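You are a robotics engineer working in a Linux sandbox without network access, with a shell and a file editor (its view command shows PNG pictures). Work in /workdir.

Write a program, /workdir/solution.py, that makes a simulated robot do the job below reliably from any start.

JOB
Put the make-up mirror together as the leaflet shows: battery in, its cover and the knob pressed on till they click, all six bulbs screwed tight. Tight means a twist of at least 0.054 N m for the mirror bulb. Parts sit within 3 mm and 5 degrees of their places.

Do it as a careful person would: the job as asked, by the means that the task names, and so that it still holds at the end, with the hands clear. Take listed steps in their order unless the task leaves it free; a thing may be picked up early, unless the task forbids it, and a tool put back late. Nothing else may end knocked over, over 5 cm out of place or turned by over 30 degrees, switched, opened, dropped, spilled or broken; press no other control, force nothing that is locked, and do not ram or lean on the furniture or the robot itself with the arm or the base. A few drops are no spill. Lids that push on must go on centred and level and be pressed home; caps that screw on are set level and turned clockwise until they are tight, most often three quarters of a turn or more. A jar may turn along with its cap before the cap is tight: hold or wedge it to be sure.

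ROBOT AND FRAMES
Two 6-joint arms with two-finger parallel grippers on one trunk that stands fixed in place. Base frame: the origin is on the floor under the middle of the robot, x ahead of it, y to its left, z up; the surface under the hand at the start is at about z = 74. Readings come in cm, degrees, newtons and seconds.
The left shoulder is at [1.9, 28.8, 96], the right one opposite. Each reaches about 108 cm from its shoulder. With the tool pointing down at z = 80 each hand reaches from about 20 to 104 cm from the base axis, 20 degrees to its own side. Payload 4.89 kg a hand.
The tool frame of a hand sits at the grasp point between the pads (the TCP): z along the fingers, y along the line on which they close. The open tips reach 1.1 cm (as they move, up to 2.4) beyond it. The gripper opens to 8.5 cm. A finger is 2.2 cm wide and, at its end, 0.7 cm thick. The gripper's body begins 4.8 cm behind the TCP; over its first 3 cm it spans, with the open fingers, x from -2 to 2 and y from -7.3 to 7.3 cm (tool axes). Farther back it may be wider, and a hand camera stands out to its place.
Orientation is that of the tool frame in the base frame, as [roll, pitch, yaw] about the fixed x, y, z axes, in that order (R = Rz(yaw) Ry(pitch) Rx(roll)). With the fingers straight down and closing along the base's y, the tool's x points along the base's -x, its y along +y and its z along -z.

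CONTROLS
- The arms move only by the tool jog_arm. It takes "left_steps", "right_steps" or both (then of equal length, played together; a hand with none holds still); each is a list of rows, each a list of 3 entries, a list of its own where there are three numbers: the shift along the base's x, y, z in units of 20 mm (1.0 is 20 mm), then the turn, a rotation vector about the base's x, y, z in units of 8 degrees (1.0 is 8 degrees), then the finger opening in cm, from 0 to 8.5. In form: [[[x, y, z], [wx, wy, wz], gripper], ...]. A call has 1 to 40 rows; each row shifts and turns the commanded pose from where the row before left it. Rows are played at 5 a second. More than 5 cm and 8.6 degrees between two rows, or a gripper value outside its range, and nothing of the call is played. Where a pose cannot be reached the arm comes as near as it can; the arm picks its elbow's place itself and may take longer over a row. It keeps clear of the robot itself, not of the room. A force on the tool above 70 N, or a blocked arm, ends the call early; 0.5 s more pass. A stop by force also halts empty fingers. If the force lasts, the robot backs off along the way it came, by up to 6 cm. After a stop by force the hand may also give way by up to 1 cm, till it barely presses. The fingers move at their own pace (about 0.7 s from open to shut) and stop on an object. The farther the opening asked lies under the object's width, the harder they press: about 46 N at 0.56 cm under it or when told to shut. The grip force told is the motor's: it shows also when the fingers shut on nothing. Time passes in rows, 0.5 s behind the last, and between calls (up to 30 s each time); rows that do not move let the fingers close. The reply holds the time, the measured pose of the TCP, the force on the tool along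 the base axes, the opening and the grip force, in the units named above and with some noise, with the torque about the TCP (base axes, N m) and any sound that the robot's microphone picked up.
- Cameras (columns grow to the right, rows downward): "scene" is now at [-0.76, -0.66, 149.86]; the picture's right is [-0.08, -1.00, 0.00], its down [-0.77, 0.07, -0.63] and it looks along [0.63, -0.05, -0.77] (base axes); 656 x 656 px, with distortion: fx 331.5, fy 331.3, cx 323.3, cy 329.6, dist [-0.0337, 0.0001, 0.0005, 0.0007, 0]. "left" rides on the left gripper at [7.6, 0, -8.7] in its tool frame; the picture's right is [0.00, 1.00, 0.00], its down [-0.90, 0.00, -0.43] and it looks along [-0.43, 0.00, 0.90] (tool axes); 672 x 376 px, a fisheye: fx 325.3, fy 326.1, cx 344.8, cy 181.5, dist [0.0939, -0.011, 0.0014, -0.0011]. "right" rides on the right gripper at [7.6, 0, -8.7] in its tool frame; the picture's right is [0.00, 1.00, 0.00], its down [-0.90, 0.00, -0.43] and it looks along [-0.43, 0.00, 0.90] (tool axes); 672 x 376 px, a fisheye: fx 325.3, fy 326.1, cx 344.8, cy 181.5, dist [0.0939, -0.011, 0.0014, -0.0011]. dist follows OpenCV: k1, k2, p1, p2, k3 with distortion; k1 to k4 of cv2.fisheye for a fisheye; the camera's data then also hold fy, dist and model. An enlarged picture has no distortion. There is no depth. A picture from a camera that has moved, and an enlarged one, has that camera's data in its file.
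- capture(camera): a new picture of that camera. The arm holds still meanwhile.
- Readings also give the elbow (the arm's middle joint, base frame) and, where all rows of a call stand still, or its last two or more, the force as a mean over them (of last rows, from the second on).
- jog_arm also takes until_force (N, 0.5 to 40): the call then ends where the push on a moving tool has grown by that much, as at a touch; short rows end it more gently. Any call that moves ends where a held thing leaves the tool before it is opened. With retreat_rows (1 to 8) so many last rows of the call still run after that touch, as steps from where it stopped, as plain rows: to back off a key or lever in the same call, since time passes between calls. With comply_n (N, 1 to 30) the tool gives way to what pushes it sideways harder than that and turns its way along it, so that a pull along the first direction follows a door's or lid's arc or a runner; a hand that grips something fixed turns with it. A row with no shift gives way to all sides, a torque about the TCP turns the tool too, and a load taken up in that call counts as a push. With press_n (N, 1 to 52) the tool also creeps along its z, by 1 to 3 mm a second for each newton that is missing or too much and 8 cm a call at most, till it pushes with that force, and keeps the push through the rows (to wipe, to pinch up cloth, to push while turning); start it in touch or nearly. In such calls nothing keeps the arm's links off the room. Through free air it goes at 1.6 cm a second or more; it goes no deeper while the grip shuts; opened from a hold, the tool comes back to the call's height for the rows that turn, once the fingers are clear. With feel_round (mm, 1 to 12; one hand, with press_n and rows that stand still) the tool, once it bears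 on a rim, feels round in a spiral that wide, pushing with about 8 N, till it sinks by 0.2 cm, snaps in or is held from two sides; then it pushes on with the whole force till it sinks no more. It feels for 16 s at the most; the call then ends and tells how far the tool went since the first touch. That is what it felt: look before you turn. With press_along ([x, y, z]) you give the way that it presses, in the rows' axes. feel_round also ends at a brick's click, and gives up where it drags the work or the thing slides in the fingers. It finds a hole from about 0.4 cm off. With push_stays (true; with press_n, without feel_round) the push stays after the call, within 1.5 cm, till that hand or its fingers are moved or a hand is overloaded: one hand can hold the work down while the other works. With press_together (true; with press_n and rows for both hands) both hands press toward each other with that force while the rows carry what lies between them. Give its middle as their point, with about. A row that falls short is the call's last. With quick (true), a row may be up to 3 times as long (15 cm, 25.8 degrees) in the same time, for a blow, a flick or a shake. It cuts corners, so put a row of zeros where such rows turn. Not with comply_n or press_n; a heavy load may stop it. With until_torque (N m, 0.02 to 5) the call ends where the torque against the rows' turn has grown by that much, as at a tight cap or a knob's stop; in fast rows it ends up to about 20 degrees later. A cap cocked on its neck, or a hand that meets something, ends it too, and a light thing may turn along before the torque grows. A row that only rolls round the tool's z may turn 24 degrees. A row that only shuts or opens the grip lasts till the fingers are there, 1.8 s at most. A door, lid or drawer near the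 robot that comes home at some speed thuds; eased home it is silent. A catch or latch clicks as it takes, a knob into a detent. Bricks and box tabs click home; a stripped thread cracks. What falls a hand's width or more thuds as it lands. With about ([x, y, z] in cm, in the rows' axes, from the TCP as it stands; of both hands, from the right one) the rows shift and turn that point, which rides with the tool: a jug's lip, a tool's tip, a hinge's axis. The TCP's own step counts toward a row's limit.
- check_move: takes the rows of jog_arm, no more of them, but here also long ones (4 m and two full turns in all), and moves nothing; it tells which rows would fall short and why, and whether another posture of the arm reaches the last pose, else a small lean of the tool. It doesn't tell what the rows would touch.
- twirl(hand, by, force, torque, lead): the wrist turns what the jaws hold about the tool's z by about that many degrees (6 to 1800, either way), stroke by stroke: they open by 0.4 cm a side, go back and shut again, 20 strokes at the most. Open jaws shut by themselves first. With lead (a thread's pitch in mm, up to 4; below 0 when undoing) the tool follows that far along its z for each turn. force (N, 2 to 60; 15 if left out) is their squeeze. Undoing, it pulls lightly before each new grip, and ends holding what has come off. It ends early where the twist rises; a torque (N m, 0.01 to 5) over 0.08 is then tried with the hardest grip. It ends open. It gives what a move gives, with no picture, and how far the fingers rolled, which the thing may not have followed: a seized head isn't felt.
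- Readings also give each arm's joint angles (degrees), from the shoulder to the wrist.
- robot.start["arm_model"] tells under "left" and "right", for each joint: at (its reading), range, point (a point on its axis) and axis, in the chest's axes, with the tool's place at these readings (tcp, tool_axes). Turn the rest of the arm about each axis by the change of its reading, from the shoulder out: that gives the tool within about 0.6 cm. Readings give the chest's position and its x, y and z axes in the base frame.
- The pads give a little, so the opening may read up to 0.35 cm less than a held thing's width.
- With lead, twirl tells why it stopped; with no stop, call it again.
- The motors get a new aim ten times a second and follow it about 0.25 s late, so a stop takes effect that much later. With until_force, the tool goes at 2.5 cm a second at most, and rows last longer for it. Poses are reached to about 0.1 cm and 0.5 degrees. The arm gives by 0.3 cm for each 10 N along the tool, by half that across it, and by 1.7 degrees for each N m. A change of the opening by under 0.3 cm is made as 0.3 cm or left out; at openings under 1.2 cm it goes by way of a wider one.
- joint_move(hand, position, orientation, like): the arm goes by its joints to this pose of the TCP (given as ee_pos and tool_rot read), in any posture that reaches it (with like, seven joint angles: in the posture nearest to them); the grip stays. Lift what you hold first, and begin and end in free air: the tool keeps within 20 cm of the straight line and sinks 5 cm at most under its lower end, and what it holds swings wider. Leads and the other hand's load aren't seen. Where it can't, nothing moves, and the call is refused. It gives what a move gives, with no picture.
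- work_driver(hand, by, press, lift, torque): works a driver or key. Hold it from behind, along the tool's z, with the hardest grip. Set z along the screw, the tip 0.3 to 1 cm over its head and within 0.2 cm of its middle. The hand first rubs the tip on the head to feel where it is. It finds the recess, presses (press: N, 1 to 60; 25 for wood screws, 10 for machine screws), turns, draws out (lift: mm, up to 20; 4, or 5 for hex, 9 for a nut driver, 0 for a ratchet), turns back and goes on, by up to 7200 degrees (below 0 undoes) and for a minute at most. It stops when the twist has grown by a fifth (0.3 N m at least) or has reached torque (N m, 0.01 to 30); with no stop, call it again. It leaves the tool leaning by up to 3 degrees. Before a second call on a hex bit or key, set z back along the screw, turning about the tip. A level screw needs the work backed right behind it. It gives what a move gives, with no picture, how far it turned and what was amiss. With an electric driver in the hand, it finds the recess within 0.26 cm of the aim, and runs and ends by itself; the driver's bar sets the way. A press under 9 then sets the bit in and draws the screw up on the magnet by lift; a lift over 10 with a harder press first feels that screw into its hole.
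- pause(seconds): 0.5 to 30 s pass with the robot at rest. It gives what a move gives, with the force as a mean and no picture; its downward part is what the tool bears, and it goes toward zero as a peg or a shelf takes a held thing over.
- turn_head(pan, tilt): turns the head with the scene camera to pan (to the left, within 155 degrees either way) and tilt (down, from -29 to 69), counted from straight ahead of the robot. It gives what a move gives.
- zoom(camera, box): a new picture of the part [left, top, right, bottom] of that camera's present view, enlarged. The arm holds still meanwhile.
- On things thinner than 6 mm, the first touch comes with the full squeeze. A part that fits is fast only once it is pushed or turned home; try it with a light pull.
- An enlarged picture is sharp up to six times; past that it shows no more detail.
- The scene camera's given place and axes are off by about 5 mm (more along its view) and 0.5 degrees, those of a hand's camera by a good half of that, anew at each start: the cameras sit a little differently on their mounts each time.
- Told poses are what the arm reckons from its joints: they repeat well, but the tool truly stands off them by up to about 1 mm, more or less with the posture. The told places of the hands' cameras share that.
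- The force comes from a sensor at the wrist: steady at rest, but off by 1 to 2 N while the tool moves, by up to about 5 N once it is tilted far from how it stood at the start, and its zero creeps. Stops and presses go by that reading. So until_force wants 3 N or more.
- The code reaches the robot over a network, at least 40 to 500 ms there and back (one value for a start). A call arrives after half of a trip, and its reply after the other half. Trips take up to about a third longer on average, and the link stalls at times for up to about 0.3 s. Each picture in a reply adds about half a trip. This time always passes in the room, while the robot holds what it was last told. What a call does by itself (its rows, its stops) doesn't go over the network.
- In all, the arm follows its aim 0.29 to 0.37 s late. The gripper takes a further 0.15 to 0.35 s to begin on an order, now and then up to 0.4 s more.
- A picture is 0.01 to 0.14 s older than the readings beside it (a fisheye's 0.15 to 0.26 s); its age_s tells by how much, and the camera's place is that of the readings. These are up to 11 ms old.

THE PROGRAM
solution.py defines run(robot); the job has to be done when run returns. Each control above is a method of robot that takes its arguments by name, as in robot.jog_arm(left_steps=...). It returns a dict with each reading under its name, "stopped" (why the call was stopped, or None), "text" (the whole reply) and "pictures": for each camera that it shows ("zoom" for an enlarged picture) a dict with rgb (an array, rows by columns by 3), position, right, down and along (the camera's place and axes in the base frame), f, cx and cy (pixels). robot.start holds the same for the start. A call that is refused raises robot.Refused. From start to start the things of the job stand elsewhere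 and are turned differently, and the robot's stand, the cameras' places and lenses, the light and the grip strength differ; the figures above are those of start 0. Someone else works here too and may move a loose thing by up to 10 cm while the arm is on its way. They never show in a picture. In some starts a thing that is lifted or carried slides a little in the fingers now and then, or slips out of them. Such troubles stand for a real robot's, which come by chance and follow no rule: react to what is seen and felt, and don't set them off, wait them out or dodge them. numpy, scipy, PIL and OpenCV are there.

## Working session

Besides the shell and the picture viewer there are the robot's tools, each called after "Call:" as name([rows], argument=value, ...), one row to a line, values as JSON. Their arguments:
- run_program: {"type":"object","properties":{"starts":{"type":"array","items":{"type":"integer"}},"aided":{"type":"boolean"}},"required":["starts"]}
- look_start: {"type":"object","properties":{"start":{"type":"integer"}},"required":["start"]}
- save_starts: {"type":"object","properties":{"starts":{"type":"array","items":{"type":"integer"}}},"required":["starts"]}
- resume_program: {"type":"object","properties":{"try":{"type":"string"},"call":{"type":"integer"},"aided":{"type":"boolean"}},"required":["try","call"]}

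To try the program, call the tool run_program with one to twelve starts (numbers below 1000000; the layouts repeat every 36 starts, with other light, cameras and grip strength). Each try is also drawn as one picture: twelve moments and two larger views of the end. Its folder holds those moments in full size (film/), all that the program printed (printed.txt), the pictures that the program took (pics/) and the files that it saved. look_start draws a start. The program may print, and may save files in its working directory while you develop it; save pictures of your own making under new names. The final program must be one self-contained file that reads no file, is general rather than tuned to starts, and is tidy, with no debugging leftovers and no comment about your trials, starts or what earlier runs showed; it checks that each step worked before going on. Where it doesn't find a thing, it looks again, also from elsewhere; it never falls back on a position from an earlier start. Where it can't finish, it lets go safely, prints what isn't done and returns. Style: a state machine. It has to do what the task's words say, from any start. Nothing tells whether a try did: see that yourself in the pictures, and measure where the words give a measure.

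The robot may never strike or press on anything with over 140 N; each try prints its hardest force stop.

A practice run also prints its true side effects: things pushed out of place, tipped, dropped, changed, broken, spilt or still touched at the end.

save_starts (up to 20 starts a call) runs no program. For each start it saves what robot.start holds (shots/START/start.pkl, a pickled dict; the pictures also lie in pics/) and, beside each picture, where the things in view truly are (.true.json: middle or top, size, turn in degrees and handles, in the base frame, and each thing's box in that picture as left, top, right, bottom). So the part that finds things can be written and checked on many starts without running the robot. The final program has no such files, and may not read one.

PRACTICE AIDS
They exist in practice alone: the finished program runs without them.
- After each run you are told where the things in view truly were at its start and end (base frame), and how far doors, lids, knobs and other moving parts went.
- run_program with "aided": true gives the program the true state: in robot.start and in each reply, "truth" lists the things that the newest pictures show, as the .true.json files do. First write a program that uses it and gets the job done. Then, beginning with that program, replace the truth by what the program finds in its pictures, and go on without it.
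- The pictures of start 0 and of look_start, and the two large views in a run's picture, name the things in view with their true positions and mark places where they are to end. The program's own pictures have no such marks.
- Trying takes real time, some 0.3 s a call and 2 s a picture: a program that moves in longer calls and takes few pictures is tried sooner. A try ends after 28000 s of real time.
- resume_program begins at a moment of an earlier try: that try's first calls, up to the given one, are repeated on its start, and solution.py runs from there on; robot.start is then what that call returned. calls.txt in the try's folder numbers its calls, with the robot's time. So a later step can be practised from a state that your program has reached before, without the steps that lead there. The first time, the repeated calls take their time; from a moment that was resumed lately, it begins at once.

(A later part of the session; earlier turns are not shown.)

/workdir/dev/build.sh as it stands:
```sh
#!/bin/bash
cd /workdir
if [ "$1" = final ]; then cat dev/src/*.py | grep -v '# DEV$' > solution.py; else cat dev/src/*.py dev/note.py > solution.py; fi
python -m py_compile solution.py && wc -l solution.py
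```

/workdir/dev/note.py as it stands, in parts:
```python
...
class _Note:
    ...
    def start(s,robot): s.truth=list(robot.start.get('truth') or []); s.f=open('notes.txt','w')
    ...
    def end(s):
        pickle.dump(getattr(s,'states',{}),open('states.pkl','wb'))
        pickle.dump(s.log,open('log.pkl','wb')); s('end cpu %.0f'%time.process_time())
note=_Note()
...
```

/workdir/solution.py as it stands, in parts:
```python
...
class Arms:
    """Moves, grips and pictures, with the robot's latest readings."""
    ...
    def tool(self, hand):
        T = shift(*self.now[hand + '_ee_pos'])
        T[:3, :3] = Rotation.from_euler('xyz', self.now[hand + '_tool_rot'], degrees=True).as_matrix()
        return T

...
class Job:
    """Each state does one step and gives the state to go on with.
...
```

Call:
run_program(starts=[32,33,34,35,1002,1005,1009,1012,1016,1019,1023,1026])

```text
start 32: the program ran to its end; ended at 1807 s after 636 calls; force stops 0; side effects: none; picture: runs/035_start32/film.png
truly, at the start (base frame, cm): mirror battery middle [43.1, 43.0, 75.8], turned -8.0 degrees; mirror frame middle [45.0, 82.5, 78.7], turned -90.0 degrees; battery cover middle [34.0, 23.7, 76.0], turned -97.0 degrees; dimmer knob middle [34.0, 66.9, 75.6], turned 10.0 degrees; mirror bulb middle [35.1, 49.2, 76.5], turned -8.0 degrees; mirror bulb middle [48.4, 30.3, 76.5], turned -104.0 degrees; mirror bulb middle [38.0, 18.9, 75.7], turned -145.0 degrees; mirror bulb middle [62.7, 43.5, 75.7], turned -75.0 degrees; mirror bulb middle [56.0, 35.0, 77.8], turned -90.0 degrees; mirror bulb middle [58.5, 30.4, 76.5], turned 67.0 degrees; mirror parts board middle [45.5, 59.0, 76.0], turned -90.0 degrees
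truly, at the end (base frame, cm): mirror frame middle [51.7, 57.0, 91.4], turned -114.0 degrees; battery cover middle [48.3, 62.9, 77.7], turned -114.0 degrees; dimmer knob middle [44.2, 53.8, 77.5], turned -43.0 degrees; mirror bulb middle [45.7, 51.4, 94.8], turned -114.0 degrees; mirror bulb middle [45.9, 51.3, 87.0], turned 67.0 degrees; mirror bulb middle [52.0, 65.2, 94.8], turned 179.0 degrees; mirror bulb middle [45.5, 51.4, 102.6], turned 63.0 degrees; mirror bulb middle [51.8, 65.3, 102.6], turned 65.0 degrees; mirror bulb middle [52.1, 65.1, 87.0], turned 65.0 degrees
stand_bulbs: the bulb is not where it was
The mirror is put together.

start 33: the program ran to its end; ended at 1660 s after 591 calls; force stops 0; side effects: none; picture: runs/035_start33/film.png
truly, at the start (base frame, cm): mirror battery middle [35.4, 31.1, 75.8], turned -114.0 degrees; mirror frame middle [45.0, 77.5, 78.7], turned -90.0 degrees; battery cover middle [33.2, 16.4, 75.8], turned 37.0 degrees; dimmer knob middle [39.6, 54.8, 75.6], turned -120.0 degrees; mirror bulb middle [49.3, 39.4, 76.5], turned 128.0 degrees; mirror bulb middle [56.4, 26.3, 76.5], turned -87.0 degrees; mirror bulb middle [43.7, 16.3, 75.7], turned 121.0 degrees; mirror bulb middle [60.7, 48.5, 76.5], turned 153.0 degrees; mirror bulb middle [63.0, 25.1, 75.7], turned 91.0 degrees; mirror bulb middle [41.4, 24.9, 76.5], turned 50.0 degrees; mirror foot middle [49.5, 53.0, 77.4], turned -90.0 degrees; mirror parts board middle [45.5, 54.0, 76.0], turned -90.0 degrees; mirror leaflet middle [75.8, 52.0, 87.3], turned -91.0 degrees
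truly, at the end (base frame, cm): mirror frame middle [55.5, 51.1, 91.4], turned -129.0 degrees; battery cover middle [53.7, 57.8, 77.7], turned 50.0 degrees; dimmer knob middle [47.4, 50.1, 77.5], turned -170.0 degrees; mirror bulb middle [57.9, 59.0, 94.8], turned 52.0 degrees; mirror bulb middle [57.8, 59.0, 102.6], turned -129.0 degrees; mirror bulb middle [58.0, 58.9, 87.0], turned -128.0 degrees; mirror bulb middle [48.1, 47.3, 102.6], turned 49.0 degrees; mirror bulb middle [48.2, 47.2, 94.8], turned -130.0 degrees; mirror bulb middle [48.3, 47.2, 87.0], turned -128.0 degrees
stand_bulbs: the bulb is not where it was
The mirror is put together.

start 34: the program ran to its end; ended at 1699 s after 658 calls; force stops 0; side effects: none; picture: runs/035_start34/film.png
truly, at the start (base frame, cm): mirror battery middle [68.0, 6.1, 75.8], turned -141.0 degrees; mirror frame middle [97.2, 33.6, 78.7], turned -135.0 degrees; battery cover middle [45.8, 1.2, 76.0], turned -172.0 degrees; dimmer knob middle [65.6, 15.5, 75.6], turned 37.0 degrees; mirror bulb middle [81.6, 28.2, 76.5], turned 114.0 degrees; mirror bulb middle [53.1, -19.3, 75.5], turned 56.0 degrees; mirror bulb middle [68.0, -5.7, 76.3], turned 160.0 degrees; mirror bulb middle [84.6, -6.7, 75.7], turned -31.0 degrees; mirror bulb middle [71.7, -14.6, 76.5], turned -141.0 degrees; mirror bulb middle [67.8, -20.3, 75.7], turned -140.0 degrees; mirror parts board middle [81.0, 16.6, 76.0], turned -135.0 degrees; mirror foot middle [83.1, 13.1, 77.4], turned -135.0 degrees; mirror leaflet middle [102.2, -4.6, 87.3], turned -135.0 degrees
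truly, at the end (base frame, cm): mirror frame middle [85.0, 11.2, 91.4], turned -135.0 degrees; battery cover middle [83.8, 18.0, 77.7], turned -135.0 degrees; dimmer knob middle [76.8, 10.8, 77.5], turned 41.0 degrees; mirror bulb middle [77.5, 7.9, 87.0], turned -10.0 degrees; mirror bulb middle [88.1, 18.8, 94.8], turned 45.0 degrees; mirror bulb middle [77.4, 8.0, 94.8], turned -137.0 degrees; mirror bulb middle [88.2, 18.7, 87.0], turned -135.0 degrees; mirror bulb middle [87.9, 19.0, 102.6], turned -137.0 degrees; mirror bulb middle [77.3, 8.2, 102.6], turned -132.0 degrees
insert_battery: the battery is no longer held
stand_bulbs: the bulb lies differently from what was planned for
The mirror is put together.

start 35: the program ran to its end; ended at 3887 s after 1505 calls; force stops 0; side effects: vanity bulb5 on the floor; picture: runs/035_start35/film.png
truly, at the start (base frame, cm): mirror battery middle [34.2, 43.8, 75.8], turned -56.0 degrees; mirror frame middle [45.0, 82.5, 78.7], turned -90.0 degrees; battery cover middle [31.1, 29.7, 76.0], turned 10.0 degrees; dimmer knob middle [41.6, 39.0, 75.6], turned 35.0 degrees; mirror bulb middle [35.5, 64.3, 76.5], turned 30.0 degrees; mirror bulb middle [65.5, 22.3, 75.7], turned -41.0 degrees; mirror bulb middle [32.1, 15.9, 75.7], turned 34.0 degrees; mirror bulb middle [62.5, 54.7, 75.7], turned -73.0 degrees; mirror bulb middle [47.4, 24.1, 76.5], turned 138.0 degrees; mirror bulb middle [53.7, 25.5, 76.6], turned -124.0 degrees; mirror foot middle [49.5, 58.0, 77.4], turned -90.0 degrees; mirror parts board middle [45.5, 59.0, 76.0], turned -90.0 degrees
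truly, at the end (base frame, cm): mirror frame middle [56.4, 58.5, 91.4], turned -81.0 degrees; battery cover middle [50.2, 61.5, 77.7], turned 100.0 degrees; dimmer knob middle [51.9, 51.6, 77.5], turned 56.0 degrees; mirror bulb middle [54.5, 50.5, 94.8], turned -78.0 degrees; mirror bulb middle [51.9, 65.5, 102.6], turned -52.0 degrees; mirror bulb middle [54.7, 50.6, 87.0], turned -75.0 degrees; mirror bulb middle [52.2, 65.5, 87.0], turned -80.0 degrees; mirror bulb middle [81.6, -7.3, 1.5], turned 46.0 degrees; mirror bulb middle [52.1, 65.5, 94.8], turned 99.0 degrees
stand_bulbs: the bulb is not where it was
screw_bulbs: a bulb was not found
screw_bulbs: a bulb was not found
screw_bulbs: a bulb was not found
screw_bulbs: a bulb was not found
screw_bulbs: a bulb was not found
screw_bulbs: a bulb was not found
screw_bulbs: a bulb was not found
screw_bulbs: a bulb was not found
screw_bulbs: a bulb was not found
screw_bulbs: a bulb was not found
screw_bulbs: a bulb was not found
screw_bulbs: a bulb was not found
screw_bulbs: a bulb was not found
screw_bulbs: a bulb was not found
screw_bulbs: a bulb was not found
screw_bulbs: a bulb was not found
screw_bulbs: a bulb was not found
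screw_bulbs: a bulb was not found
screw_bulbs: a bulb was not found
screw_bulbs: a bulb was not found
screw_bulbs: a bulb was not found
screw_bulbs: a bulb was not found
screw_bulbs: a bulb was not found
screw_bulbs: a bulb was not found
screw_bulbs: a bulb was not found
screw_bulbs: a bulb was not found
screw_bulbs: a bulb was not found
screw_bulbs: a bulb was not found
screw_bulbs: a bulb was not found
Not done: bulb 6

start 1002: the program ran to its end; ended at 1712 s after 626 calls; force stops 0; side effects: none; picture: runs/035_start1002/film.png
truly, at the start (base frame, cm): mirror battery middle [35.1, 3.1, 75.8], turned -137.0 degrees; mirror frame middle [50.0, 42.5, 78.7], turned -90.0 degrees; battery cover middle [45.6, -19.6, 75.7], turned 99.0 degrees; dimmer knob middle [42.9, 11.6, 75.6], turned 116.0 degrees; mirror bulb middle [37.8, 21.7, 76.5], turned 125.0 degrees; mirror bulb middle [55.8, -9.2, 76.5], turned 106.0 degrees; mirror bulb middle [41.3, -8.4, 76.5], turned -61.0 degrees; mirror bulb middle [66.4, 25.7, 76.5], turned 1.0 degrees; mirror bulb middle [63.8, -15.4, 76.5], turned 124.0 degrees; mirror bulb middle [58.5, -26.1, 75.5], turned 78.0 degrees; mirror foot middle [54.5, 18.0, 77.4], turned -90.0 degrees; mirror parts board middle [50.5, 19.0, 76.0], turned -90.0 degrees; mirror leaflet middle [80.5, 19.0, 87.3], turned -90.0 degrees
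truly, at the end (base frame, cm): mirror frame middle [57.0, 18.0, 91.4], turned -90.0 degrees; battery cover middle [51.5, 22.0, 77.7], turned 90.0 degrees; dimmer knob middle [51.5, 12.0, 77.5], turned 125.0 degrees; mirror bulb middle [53.6, 25.6, 102.6], turned -90.0 degrees; mirror bulb middle [53.8, 25.6, 94.8], turned 92.0 degrees; mirror bulb middle [54.0, 25.6, 87.0], turned -90.0 degrees; mirror bulb middle [53.6, 10.4, 102.6], turned -90.0 degrees; mirror bulb middle [54.0, 10.4, 87.0], turned 91.0 degrees; mirror bulb middle [53.8, 10.4, 94.8], turned -90.0 degrees
The mirror is put together.

start 1005: the program ran to its end; ended at 1847 s after 633 calls; force stops 0; side effects: none; picture: runs/035_start1005/film.png
truly, at the start (base frame, cm): mirror battery middle [35.4, 31.1, 75.8], turned -114.0 degrees; mirror frame middle [45.0, 77.5, 78.7], turned -90.0 degrees; battery cover middle [33.2, 16.4, 75.8], turned 37.0 degrees; dimmer knob middle [39.6, 54.8, 75.6], turned -120.0 degrees; mirror bulb middle [49.3, 39.4, 76.5], turned 128.0 degrees; mirror bulb middle [56.4, 26.3, 76.5], turned -87.0 degrees; mirror bulb middle [43.7, 16.3, 75.7], turned 121.0 degrees; mirror bulb middle [60.7, 48.5, 76.5], turned 153.0 degrees; mirror bulb middle [63.0, 25.1, 75.7], turned 91.0 degrees; mirror bulb middle [41.4, 24.9, 76.5], turned 50.0 degrees; mirror foot middle [49.5, 53.0, 77.4], turned -90.0 degrees; mirror parts board middle [45.5, 54.0, 76.0], turned -90.0 degrees; mirror leaflet middle [75.8, 52.0, 87.3], turned -91.0 degrees
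truly, at the end (base frame, cm): mirror frame middle [55.7, 51.1, 91.4], turned -131.0 degrees; battery cover middle [54.1, 57.8, 77.7], turned 49.0 degrees; dimmer knob middle [47.6, 50.2, 77.5], turned 148.0 degrees; mirror bulb middle [48.4, 47.4, 94.8], turned 49.0 degrees; mirror bulb middle [58.1, 59.0, 102.6], turned -137.0 degrees; mirror bulb middle [58.4, 58.8, 87.0], turned -129.0 degrees; mirror bulb middle [48.3, 47.5, 102.6], turned 49.0 degrees; mirror bulb middle [58.3, 58.9, 94.8], turned 52.0 degrees; mirror bulb middle [48.5, 47.3, 87.0], turned -130.0 degrees
press_knob: the knob is no longer held
stand_bulbs: the bulb did not stay in its place
The mirror is put together.

start 1009: the program ran to its end; ended at 1762 s after 674 calls; force stops 0; side effects: none; picture: runs/035_start1009/film.png
truly, at the start (base frame, cm): mirror battery middle [84.8, 27.1, 75.8], turned -138.0 degrees; mirror frame middle [104.3, 33.6, 78.7], turned -135.0 degrees; battery cover middle [57.6, 5.6, 76.0], turned 140.0 degrees; dimmer knob middle [79.8, 21.4, 75.6], turned 164.0 degrees; mirror bulb middle [75.5, 8.2, 76.5], turned 101.0 degrees; mirror bulb middle [69.9, -1.9, 76.5], turned 23.0 degrees; mirror bulb middle [65.8, -4.6, 76.5], turned -54.0 degrees; mirror bulb middle [86.5, -6.5, 76.5], turned -89.0 degrees; mirror bulb middle [59.6, -11.3, 75.7], turned -82.0 degrees; mirror bulb middle [73.1, -16.3, 76.5], turned 143.0 degrees; mirror parts board middle [88.0, 16.6, 76.0], turned -135.0 degrees; mirror foot middle [90.2, 13.1, 77.4], turned -135.0 degrees
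truly, at the end (base frame, cm): mirror frame middle [92.1, 11.3, 91.4], turned -135.0 degrees; battery cover middle [90.9, 18.0, 77.7], turned -135.0 degrees; dimmer knob middle [83.9, 10.9, 77.5], turned 145.0 degrees; mirror bulb middle [95.0, 19.1, 102.6], turned 76.0 degrees; mirror bulb middle [95.3, 18.8, 87.0], turned -133.0 degrees; mirror bulb middle [84.6, 8.0, 87.0], turned 32.0 degrees; mirror bulb middle [84.3, 8.3, 102.6], turned 37.0 degrees; mirror bulb middle [84.4, 8.2, 94.8], turned -149.0 degrees; mirror bulb middle [95.1, 19.0, 94.8], turned 47.0 degrees
insert_battery: the left hand was stopped on its way: stopped in row 6 (left hand): the held thing left the tool; the commanded pose is now the measured one
recover: the battery is no longer held
stand_bulbs: the bulb lies differently from what was planned for
raise_frame: the frame could not be brought into its place
The mirror is put together.

start 1012: the program ran to its end; ended at 1667 s after 590 calls; force stops 0; side effects: none; picture: runs/035_start1012/film.png
truly, at the start (base frame, cm): mirror battery middle [73.6, 24.2, 75.8], turned 80.0 degrees; mirror frame middle [97.2, 33.6, 78.7], turned -135.0 degrees; battery cover middle [57.1, 6.5, 76.0], turned 147.0 degrees; dimmer knob middle [58.9, 18.3, 75.3], turned 143.0 degrees; mirror bulb middle [68.3, 1.6, 76.6], turned 180.0 degrees; mirror bulb middle [49.4, -6.0, 75.7], turned 32.0 degrees; mirror bulb middle [73.9, -11.2, 76.3], turned -106.0 degrees; mirror bulb middle [75.8, 0.8, 76.5], turned 55.0 degrees; mirror bulb middle [59.6, -15.4, 75.7], turned -51.0 degrees; mirror bulb middle [54.7, -10.8, 75.7], turned -57.0 degrees; mirror parts board middle [81.0, 16.6, 76.0], turned -135.0 degrees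; mirror foot middle [83.1, 13.1, 77.4], turned -135.0 degrees
truly, at the end (base frame, cm): mirror frame middle [85.0, 11.3, 91.4], turned -135.0 degrees; battery cover middle [83.9, 18.0, 77.7], turned -135.0 degrees; dimmer knob middle [76.8, 10.9, 77.5], turned 46.0 degrees; mirror bulb middle [88.1, 18.9, 94.8], turned 48.0 degrees; mirror bulb middle [77.3, 8.2, 94.8], turned 49.0 degrees; mirror bulb middle [77.2, 8.3, 102.6], turned -139.0 degrees; mirror bulb middle [87.9, 19.1, 102.6], turned -137.0 degrees; mirror bulb middle [77.5, 8.0, 87.0], turned -130.0 degrees; mirror bulb middle [88.2, 18.8, 87.0], turned -132.0 degrees
The mirror is put together.

start 1016: the program ran to its end; ended at 1596 s after 593 calls; force stops 0; side effects: none; picture: runs/035_start1016/film.png
truly, at the start (base frame, cm): mirror battery middle [58.5, -0.9, 75.8], turned 76.0 degrees; mirror frame middle [93.7, 30.0, 78.7], turned -135.0 degrees; battery cover middle [47.1, -4.1, 76.0], turned -136.0 degrees; dimmer knob middle [78.1, 22.4, 75.6], turned 54.0 degrees; mirror bulb middle [62.8, 14.3, 76.5], turned -70.0 degrees; mirror bulb middle [71.9, -24.5, 75.7], turned -172.0 degrees; mirror bulb middle [61.1, -10.0, 76.3], turned 22.0 degrees; mirror bulb middle [68.5, -4.0, 76.5], turned -60.0 degrees; mirror bulb middle [78.4, -23.8, 75.7], turned 146.0 degrees; mirror bulb middle [57.9, -18.1, 76.5], turned 136.0 degrees; mirror parts board middle [77.4, 13.1, 76.0], turned -135.0 degrees; mirror foot middle [79.6, 9.5, 77.4], turned -135.0 degrees
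truly, at the end (base frame, cm): mirror frame middle [81.4, 7.7, 91.4], turned -135.0 degrees; battery cover middle [80.3, 14.5, 77.7], turned -135.0 degrees; dimmer knob middle [73.2, 7.4, 77.5], turned 38.0 degrees; mirror bulb middle [73.9, 4.4, 87.0], turned 45.0 degrees; mirror bulb middle [73.6, 4.7, 102.6], turned 44.0 degrees; mirror bulb middle [84.5, 15.3, 94.8], turned 48.0 degrees; mirror bulb middle [84.6, 15.2, 87.0], turned -132.0 degrees; mirror bulb middle [84.3, 15.5, 102.6], turned -134.0 degrees; mirror bulb middle [73.7, 4.6, 94.8], turned -103.0 degrees
The mirror is put together.

start 1019: the program ran to its end; ended at 1779 s after 665 calls; force stops 0; side effects: none; picture: runs/035_start1019/film.png
truly, at the start (base frame, cm): mirror battery middle [35.5, 55.6, 75.8], turned -134.0 degrees; mirror frame middle [50.0, 77.5, 78.7], turned -90.0 degrees; battery cover middle [38.3, 17.2, 75.9], turned -28.0 degrees; dimmer knob middle [43.6, 52.4, 75.6], turned -132.0 degrees; mirror bulb middle [46.8, 36.6, 76.5], turned 14.0 degrees; mirror bulb middle [46.6, 19.7, 76.5], turned -92.0 degrees; mirror bulb middle [56.5, 22.4, 76.5], turned 141.0 degrees; mirror bulb middle [65.0, 47.7, 76.5], turned -39.0 degrees; mirror bulb middle [56.0, 28.3, 76.5], turned -72.0 degrees; mirror bulb middle [44.0, 27.0, 76.5], turned -108.0 degrees; mirror parts board middle [50.5, 54.0, 76.0], turned -90.0 degrees; mirror foot middle [54.5, 53.0, 77.4], turned -90.0 degrees
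truly, at the end (base frame, cm): mirror frame middle [61.3, 53.1, 91.4], turned -89.0 degrees; battery cover middle [55.7, 57.1, 77.7], turned 91.0 degrees; dimmer knob middle [55.8, 47.1, 77.5], turned -142.0 degrees; mirror bulb middle [58.2, 45.4, 94.8], turned 64.0 degrees; mirror bulb middle [58.4, 45.4, 87.0], turned 87.0 degrees; mirror bulb middle [58.1, 60.6, 94.8], turned 92.0 degrees; mirror bulb middle [58.0, 45.4, 102.6], turned 88.0 degrees; mirror bulb middle [58.2, 60.6, 87.0], turned -86.0 degrees; mirror bulb middle [57.9, 60.6, 102.6], turned -91.0 degrees
press_cover: the cover is not where it was
The mirror is put together.

start 1023: the program ran to its end; ended at 1841 s after 701 calls; force stops 0; side effects: none; picture: runs/035_start1023/film.png
truly, at the start (base frame, cm): mirror battery middle [79.8, 27.0, 75.8], turned 54.0 degrees; mirror frame middle [104.3, 33.6, 78.7], turned -135.0 degrees; battery cover middle [73.3, -22.9, 75.2], turned -33.0 degrees; dimmer knob middle [84.4, 21.3, 75.6], turned 85.0 degrees; mirror bulb middle [85.3, 31.6, 76.5], turned 65.0 degrees; mirror bulb middle [52.7, -9.5, 75.5], turned -14.0 degrees; mirror bulb middle [61.6, -23.0, 75.7], turned -129.0 degrees; mirror bulb middle [88.5, -6.9, 75.7], turned -115.0 degrees; mirror bulb middle [72.4, -9.2, 76.5], turned -153.0 degrees; mirror bulb middle [63.2, -11.9, 75.7], turned 130.0 degrees; mirror parts board middle [88.0, 16.6, 76.0], turned -135.0 degrees; mirror foot middle [90.2, 13.1, 77.4], turned -135.0 degrees
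truly, at the end (base frame, cm): mirror frame middle [92.1, 11.3, 91.4], turned -135.0 degrees; battery cover middle [91.0, 18.1, 77.7], turned 46.0 degrees; dimmer knob middle [83.9, 11.0, 77.5], turned 68.0 degrees; mirror bulb middle [95.3, 18.9, 87.0], turned -131.0 degrees; mirror bulb middle [84.4, 8.2, 94.8], turned -136.0 degrees; mirror bulb middle [95.2, 19.0, 94.8], turned 44.0 degrees; mirror bulb middle [84.3, 8.4, 102.6], turned 44.0 degrees; mirror bulb middle [84.6, 8.1, 87.0], turned 46.0 degrees; mirror bulb middle [95.0, 19.1, 102.6], turned 66.0 degrees
stand_bulbs: the bulb lies differently from what was planned for
raise_frame: the frame lies differently from what was planned for
The mirror is put together.

start 1026: the program ran to its end; ended at 1727 s after 602 calls; force stops 0; side effects: none; picture: runs/035_start1026/film.png
truly, at the start (base frame, cm): mirror battery middle [72.8, 20.5, 75.8], turned 150.0 degrees; mirror frame middle [97.2, 33.6, 78.7], turned -135.0 degrees; battery cover middle [56.4, 0.9, 76.0], turned -139.0 degrees; dimmer knob middle [73.9, 28.5, 75.6], turned 7.0 degrees; mirror bulb middle [64.4, 13.3, 76.5], turned -82.0 degrees; mirror bulb middle [62.8, -15.1, 76.5], turned 102.0 degrees; mirror bulb middle [62.2, -4.0, 76.5], turned 82.0 degrees; mirror bulb middle [92.5, 7.2, 76.5], turned 81.0 degrees; mirror bulb middle [57.6, -8.5, 76.5], turned 27.0 degrees; mirror bulb middle [70.6, -18.3, 75.7], turned 82.0 degrees; mirror parts board middle [81.0, 16.6, 76.0], turned -135.0 degrees; mirror foot middle [83.1, 13.1, 77.4], turned -135.0 degrees
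truly, at the end (base frame, cm): mirror frame middle [85.0, 11.2, 91.4], turned -135.0 degrees; battery cover middle [83.8, 17.9, 77.7], turned -135.0 degrees; dimmer knob middle [76.8, 10.8, 77.5], turned -7.0 degrees; mirror bulb middle [88.2, 18.7, 87.0], turned -133.0 degrees; mirror bulb middle [77.2, 8.2, 102.6], turned -137.0 degrees; mirror bulb middle [87.9, 19.0, 102.6], turned -136.0 degrees; mirror bulb middle [77.3, 8.1, 94.8], turned 44.0 degrees; mirror bulb middle [88.0, 18.9, 94.8], turned -154.0 degrees; mirror bulb middle [77.5, 7.9, 87.0], turned -110.0 degrees
stand_bulbs: the bulb lies differently from what was planned for
The mirror is put together.
```

View /workdir/runs/035_start35/film.png

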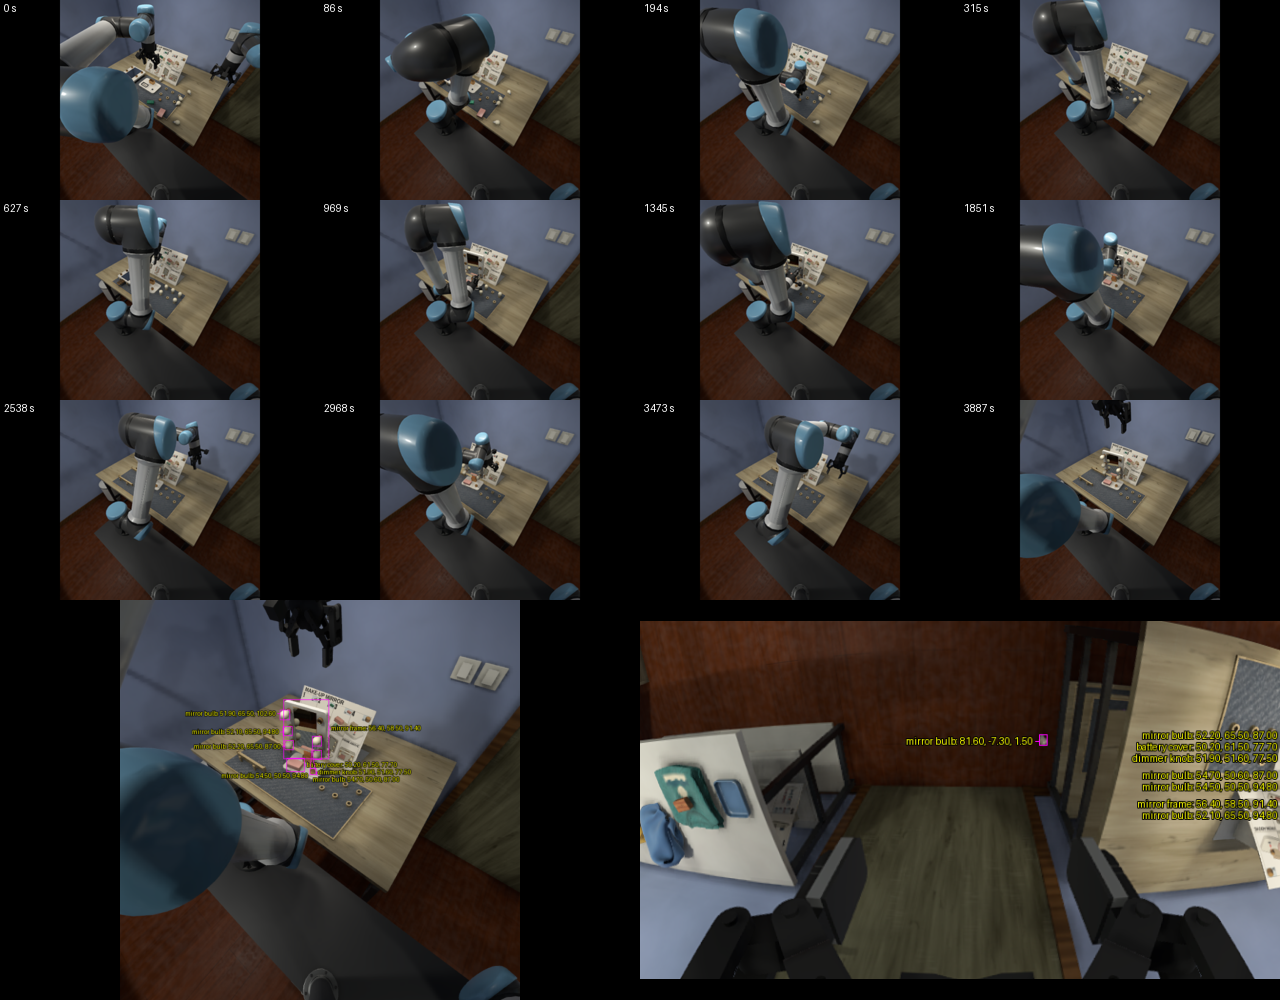

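```bash
cd /workdir && md5sum solution.py && ls runs/035_start35 && ls runs/035_start35/pics | wc -l && ls runs/035_start35/film && grep -n "capture\|zoom" runs/035_start35/calls.txt | head -90 | cut -c1-60 | paste - - - | column -t -s$'\t' | cut -c1-190
```

```text
32c7b3e21be241cdad5ebd415a04de30  solution.py
calls.txt
film
film.png
pics
printed.txt
solution.py
1450
00_0s.png
01_86s.png
02_194s.png
03_315s.png
04_627s.png
05_969s.png
06_1345s.png
07_1851s.png
08_2538s.png
09_2968s.png
10_3473s.png
11_3887s.pngbash: column: command not found
```

```bash
cd /workdir && head -5 runs/035_start35/calls.txt | cut -c1-200; ls runs/035_start35/pics | grep png | head -75 | tr '\n' ' '; echo; grep "capture\|zoom" runs/035_start35/calls.txt | head -75 | awk '{printf "%s %s %s %s | ", $1,$2,$3,$4}' | cut -c1-3000
```

```text
1 1.7 s jog_arm
2 2.8 s jog_arm
3 6.0 s jog_arm
4 6.2 s capture
5 11.1 s jog_arm
000_left.png 000_right.png 000_scene.png 005_left.png 008_right.png 011_right.png 014_right.png 017_right.png 021_left.png 024_left.png 027_left.png 029_left.png 030_zoom.png 031_zoom.png 033_zoom.png 034_zoom.png 035_zoom.png 036_zoom.png 039_left.png 040_zoom.png 041_zoom.png 042_zoom.png 043_zoom.png 046_left.png 048_left.png 049_zoom.png 052_left.png 053_zoom.png 058_zoom.png 066_zoom.png 076_zoom.png 080_zoom.png 088_zoom.png 098_zoom.png 1001_left.png 1002_zoom.png 1003_zoom.png 1005_left.png 1006_zoom.png 1007_zoom.png 1009_left.png 1011_left.png 1012_zoom.png 1013_zoom.png 1015_left.png 1017_left.png 1018_zoom.png 1020_left.png 1021_zoom.png 1024_left.png 1025_zoom.png 1026_zoom.png 1028_left.png 1030_left.png 1032_left.png 1034_left.png 1035_zoom.png 1037_left.png 1038_zoom.png 1039_zoom.png 1041_left.png 1042_zoom.png 1044_left.png 1045_zoom.png 1046_zoom.png 1048_left.png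 1050_left.png 1051_zoom.png 1053_left.png 1054_zoom.png 1056_left.png 1057_zoom.png 1058_zoom.png 1060_left.png 1062_left.png 
4 6.2 s capture | 6 11.3 s capture | 8 21.9 s capture | 10 27.5 s capture | 12 32.9 s capture | 15 45.5 s capture | 17 50.7 s capture | 19 56.2 s capture | 21 60.2 s capture | 22 60.7 s zoom | 23 62.1 s zoom | 24 62.8 s zoom | 25 64.3 s zoom | 26 65.8 s zoom | 27 66.8 s zoom | 29 70.7 s capture | 30 71.1 s zoom | 31 72.3 s zoom | 32 73.2 s zoom | 33 74.7 s zoom | 35 78.5 s capture | 37 82.2 s capture | 38 82.7 s zoom | 40 86.4 s capture | 41 86.9 s zoom | 45 101.4 s zoom | 51 115.1 s zoom | 59 129.7 s zoom | 62 137.2 s zoom | 69 153.3 s zoom | 77 167.9 s zoom | 88 194.6 s zoom | 94 208.0 s zoom | 102 222.6 s zoom | 113 248.7 s zoom | 119 265.8 s zoom | 127 280.2 s zoom | 131 295.6 s zoom | 138 315.6 s zoom | 140 318.7 s zoom | 150 340.1 s zoom | 153 350.1 s zoom | 156 356.8 s capture | 157 357.3 s zoom | 158 358.1 s zoom | 160 361.1 s capture | 161 361.8 s zoom | 162 362.7 s zoom | 164 366.6 s capture | 165 367.0 s zoom | 167 371.2 s capture | 169 375.4 s capture | 170 375.9 s zoom | 172 379.9 s capture | 173 380.4 s zoom | 174 381.3 s zoom | 176 386.0 s capture | 177 386.6 s zoom | 178 387.5 s zoom | 180 391.5 s capture | 181 392.1 s zoom | 182 393.0 s zoom | 184 397.1 s capture | 185 397.6 s zoom | 186 398.5 s zoom | 188 402.3 s capture | 189 402.9 s zoom | 193 415.9 s zoom | 199 433.7 s zoom | 207 447.9 s zoom | 210 456.6 s zoom | 216 469.7 s zoom | 223 485.0 s zoom | 233 506.1 s zoom | 243 539.1 s zoom | 
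```

```bash
cd /workdir && python - <<'EOF'
import glob,cv2,numpy as np,os
fs=sorted(glob.glob('runs/035_start35/pics/*.png'),key=lambda f:int(os.path.basename(f).split('_')[0]))
fs=[f for f in fs if not os.path.basename(f).startswith('000')]
calls=[l.split() for l in open('runs/035_start35/calls.txt') if 'capture' in l or 'zoom' in l]
print(len(fs),len(calls))
want=[21,29,35,37,40,94,102,113,119,127,131,138,140,150,153,156,160,164,167,169]
ims=[]
for f,c in zip(fs,calls):
    if int(c[0]) in want:
        a=cv2.imread(f); h,w=a.shape[:2]; k=min(400/w,300/h); a=cv2.resize(a,None,fx=k,fy=k,interpolation=cv2.INTER_AREA); b=np.zeros((300,400,3),np.uint8); b[:a.shape[0],:a.shape[1]]=a
        cv2.putText(b,'c%s %ss %s'%(c[0],c[1],os.path.basename(f)),(4,290),0,.5,(0,255,255),1); ims.append(b)
cv2.imwrite('v1.png',np.vstack([np.hstack(ims[i:i+5]) for i in range(0,20,5)]))
EOF
```

```text
722 722
```

View /workdir/v1.png

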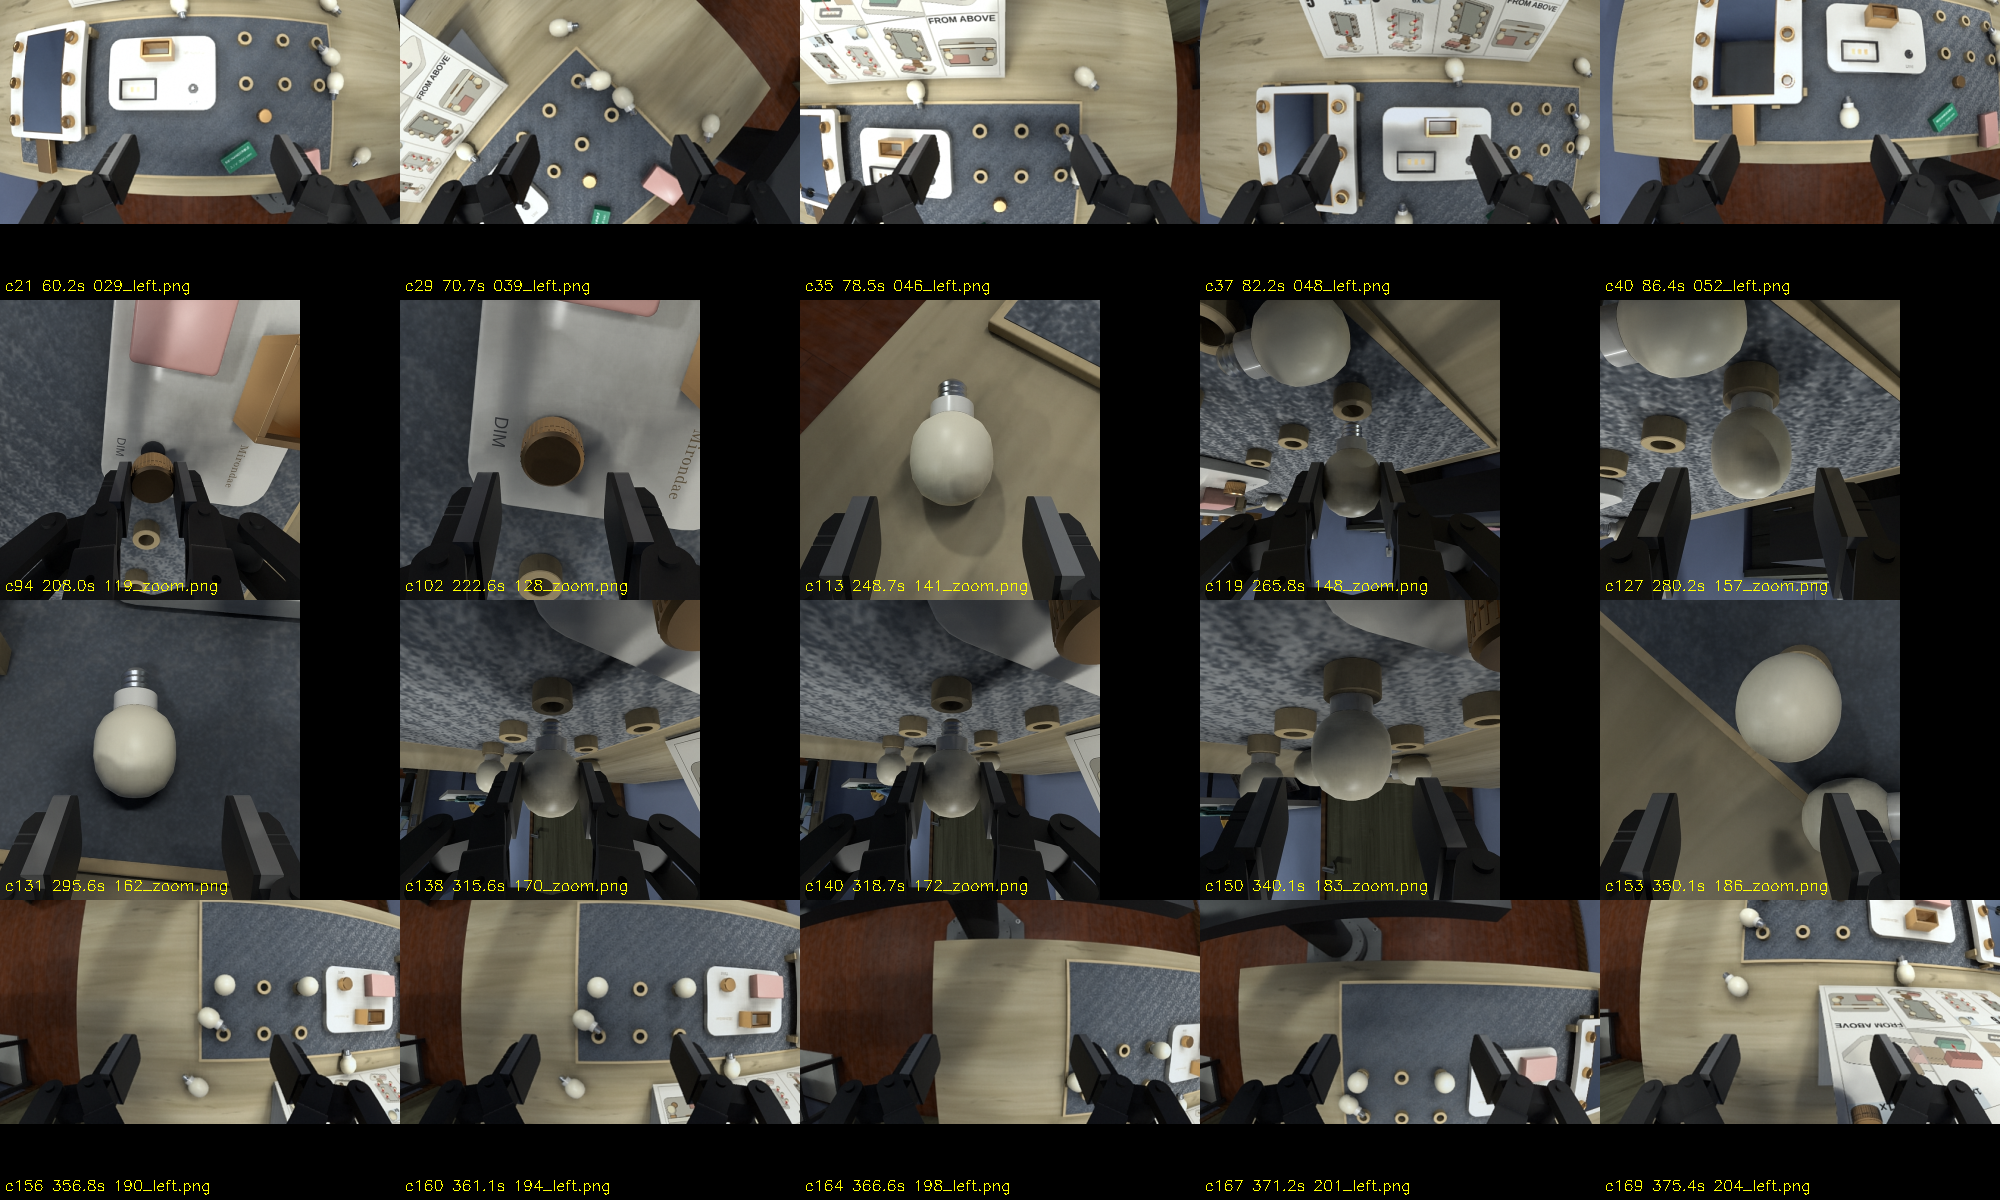

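```bash
cd /workdir && cat > dev/x9.py <<'EOF'

# trace: where do the loose bulbs go, and what is heard
_call = Arms.call; _prev = {}
class Done(BaseException): pass
def call(a, control, **k):
    r = _call(a, control, **k)
    for l in r['text'].splitlines():
        if l.startswith('heard'): note('HEARD', l)
    if control == 'jog_arm' and note.n > 40:
        t = a.robot.capture(camera='scene').get('truth') or []
        note('trace', control, a.tool('left'), [tuple(x['centre']) for x in t if x['name'] == 'mirror bulb' and x['centre'][1] < 28 and 40 < x['centre'][0] < 60 or x['name'] == 'mirror bulb' and x['centre'][1] < 12])
    if a.now['clock'] > 330: raise Done()
    return r
Arms.call = call
def run(robot):
    note.start(robot); job = Job(robot); note.worker = job.worker
    try: return job.run()
    except Done: pass
    finally: note.end()
EOF
dev/build.sh && cat dev/x9.py >> solution.py
```

```text
2413 solution.py
```

Call:
run_program(starts=[35], aided=true)

```text
start 35: the program ran to its end; ended at 331 s after 213 calls; force stops 0; side effects: vanity bulb5 on the floor; picture: runs/036_start35/film.png
truly, at the start (base frame, cm): mirror battery middle [34.2, 43.8, 75.8], turned -56.0 degrees; mirror frame middle [45.0, 82.5, 78.7], turned -90.0 degrees; battery cover middle [31.1, 29.7, 76.0], turned 10.0 degrees; dimmer knob middle [41.6, 39.0, 75.6], turned 35.0 degrees; mirror bulb middle [35.5, 64.3, 76.5], turned 30.0 degrees; mirror bulb middle [65.5, 22.3, 75.7], turned -41.0 degrees; mirror bulb middle [32.1, 15.9, 75.7], turned 34.0 degrees; mirror bulb middle [62.5, 54.7, 75.7], turned -73.0 degrees; mirror bulb middle [47.4, 24.1, 76.5], turned 138.0 degrees; mirror bulb middle [53.7, 25.5, 76.6], turned -124.0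 degrees; mirror foot middle [49.5, 58.0, 77.4], turned -90.0 degrees; mirror parts board middle [45.5, 59.0, 76.0], turned -90.0 degrees
truly, at the end (base frame, cm): mirror battery middle [46.5, 61.9, 77.6], turned -90.0 degrees; mirror frame middle [45.0, 82.5, 78.7], turned -90.0 degrees; battery cover middle [46.5, 62.0, 77.7], turned 90.0 degrees; dimmer knob middle [46.5, 52.0, 77.5], turned 46.0 degrees; mirror bulb middle [35.5, 65.0, 76.5], turned 95.0 degrees; mirror bulb middle [65.5, 22.3, 75.7], turned -41.0 degrees; mirror bulb middle [47.5, 27.5, 77.8], turned -57.0 degrees; mirror bulb middle [62.5, 54.7, 75.7], turned -73.0 degrees; mirror bulb middle [100.0, -2.0, 1.5], turned 136.0 degrees; mirror bulb middle [53.5, 25.6, 76.6], turned 175.0 degrees; mirror parts board middle [45.5, 59.0, 76.0], turned -90.0 degrees; mirror foot middle [49.5, 58.0, 77.4], turned -90.0 degrees; mirror leaflet middle [75.5, 59.0, 87.3], turned -90.0 degrees
```

```bash
cd /workdir && cp dev/final_v2.py solution.py && grep "trace\|HEARD\|take\|recognise bulb" runs/036_start35/notes.txt | sed 's/np.float64//g' | cut -c1-170 | awk '{k=$0; sub(/^[^(]*/,"",k); if ($3!="trace" || k!=p) print; if($3=="trace") p=k}' | head -70
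```

```text
6 c4 TEXT taken
11 c6 TEXT taken
21 c8 TEXT taken
26 c10 TEXT taken
32 c12 TEXT taken
44 c15 TEXT taken
50 c17 TEXT taken
55 c19 TEXT taken
59 c21 TEXT taken
59 c23 recognise bulb 0.67 [32.54 15.26 75.70]@30 |bul err [0.00 0.11 0.06] tilt 90/94 #2
59 c24 recognise bulb 0.61 [48.14 24.03 76.42]@78 |bul err [-0.11 0.12 -0.04] tilt 90/92 #3
59 c25 recognise bulb 0.61 [53.24 24.77 76.45]@-31 |bul err [-0.02 0.01 -0.05] tilt 96/96 #4
59 c26 recognise bulb 0.14 [40.76 39.18 76.35]@121 |bul err [-7.39 14.64 -0.16] tilt 90/89 #5
70 c29 TEXT taken
70 c31 recognise bulb 0.68 [66.01 23.03 75.68]@138 |bul err [-0.07 0.08 0.02] tilt 90/92 #9
70 c32 recognise bulb 0.62 [63.38 55.09 75.74]@112 |bul err [0.07 0.07 0.14] tilt 91/96 #10
70 c33 recognise bulb 0.20 [58.35 25.16 76.51]@-117 |bul err [5.37 -0.71 -0.43] tilt 96/67 #11
78 c35 TEXT taken
82 c37 TEXT taken
85 c39 TEXT taken
85 c40 recognise bulb 0.77 [34.55 64.23 76.37]@-85 |bul err [-0.08 0.01 -0.13] tilt 90/89 #15
85 c40 take battery left 0.64 0.40 1.00 -20.00 seat
91 c41 trace jog_arm [33.46 72.06 99.67]@-0 [(47.4, 24.1, 76.5), (53.7, 25.5, 76.6)]
113 c48 trace jog_arm [34.55 43.42 80.89]@124 [(41.1, 0.6, 75.7), (53.7, 25.5, 76.6)]
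117 c49 HEARD heard: thud, thud, thud
117 c49 trace jog_arm [46.49 61.53 82.60]@90 [(100.0, -2.0, 1.5), (53.7, 25.5, 76.6)]
134 c58 take cover left 0.73 0.40 1.00 -20.00 seat
189 c80 trace jog_arm [46.48 62.14 81.40]@-90 [(100.0, -2.0, 1.5), (53.5, 25.6, 76.6)]
192 c81 HEARD heard: snap
195 c83 take knob left 0.14 0.00 1.00 -20.00 seat
259 c108 HEARD heard: snap
263 c110 take bulb left 0.77 0.40 1.00 -20.00 ('ring', 5)
294 c119 trace jog_arm [48.13 26.71 82.16]@-50 [(47.4, 27.5, 80.0), (100.0, -2.0, 1.5), (53.5, 25.6, 76.6)]
297 c121 trace jog_arm [48.26 26.56 81.61]@-49 [(47.5, 27.4, 79.4), (100.0, -2.0, 1.5), (53.5, 25.6, 76.6)]
300 c123 trace jog_arm [48.28 26.61 81.53]@-49 [(47.6, 27.5, 79.3), (100.0, -2.0, 1.5), (53.5, 25.6, 76.6)]
306 c125 trace jog_arm [48.28 26.65 79.99]@-49 [(47.5, 27.5, 77.8), (100.0, -2.0, 1.5), (53.5, 25.6, 76.6)]
312 c128 take bulb left 1.53 0.50 -1.00 -20.00 ('ring', 3)
```

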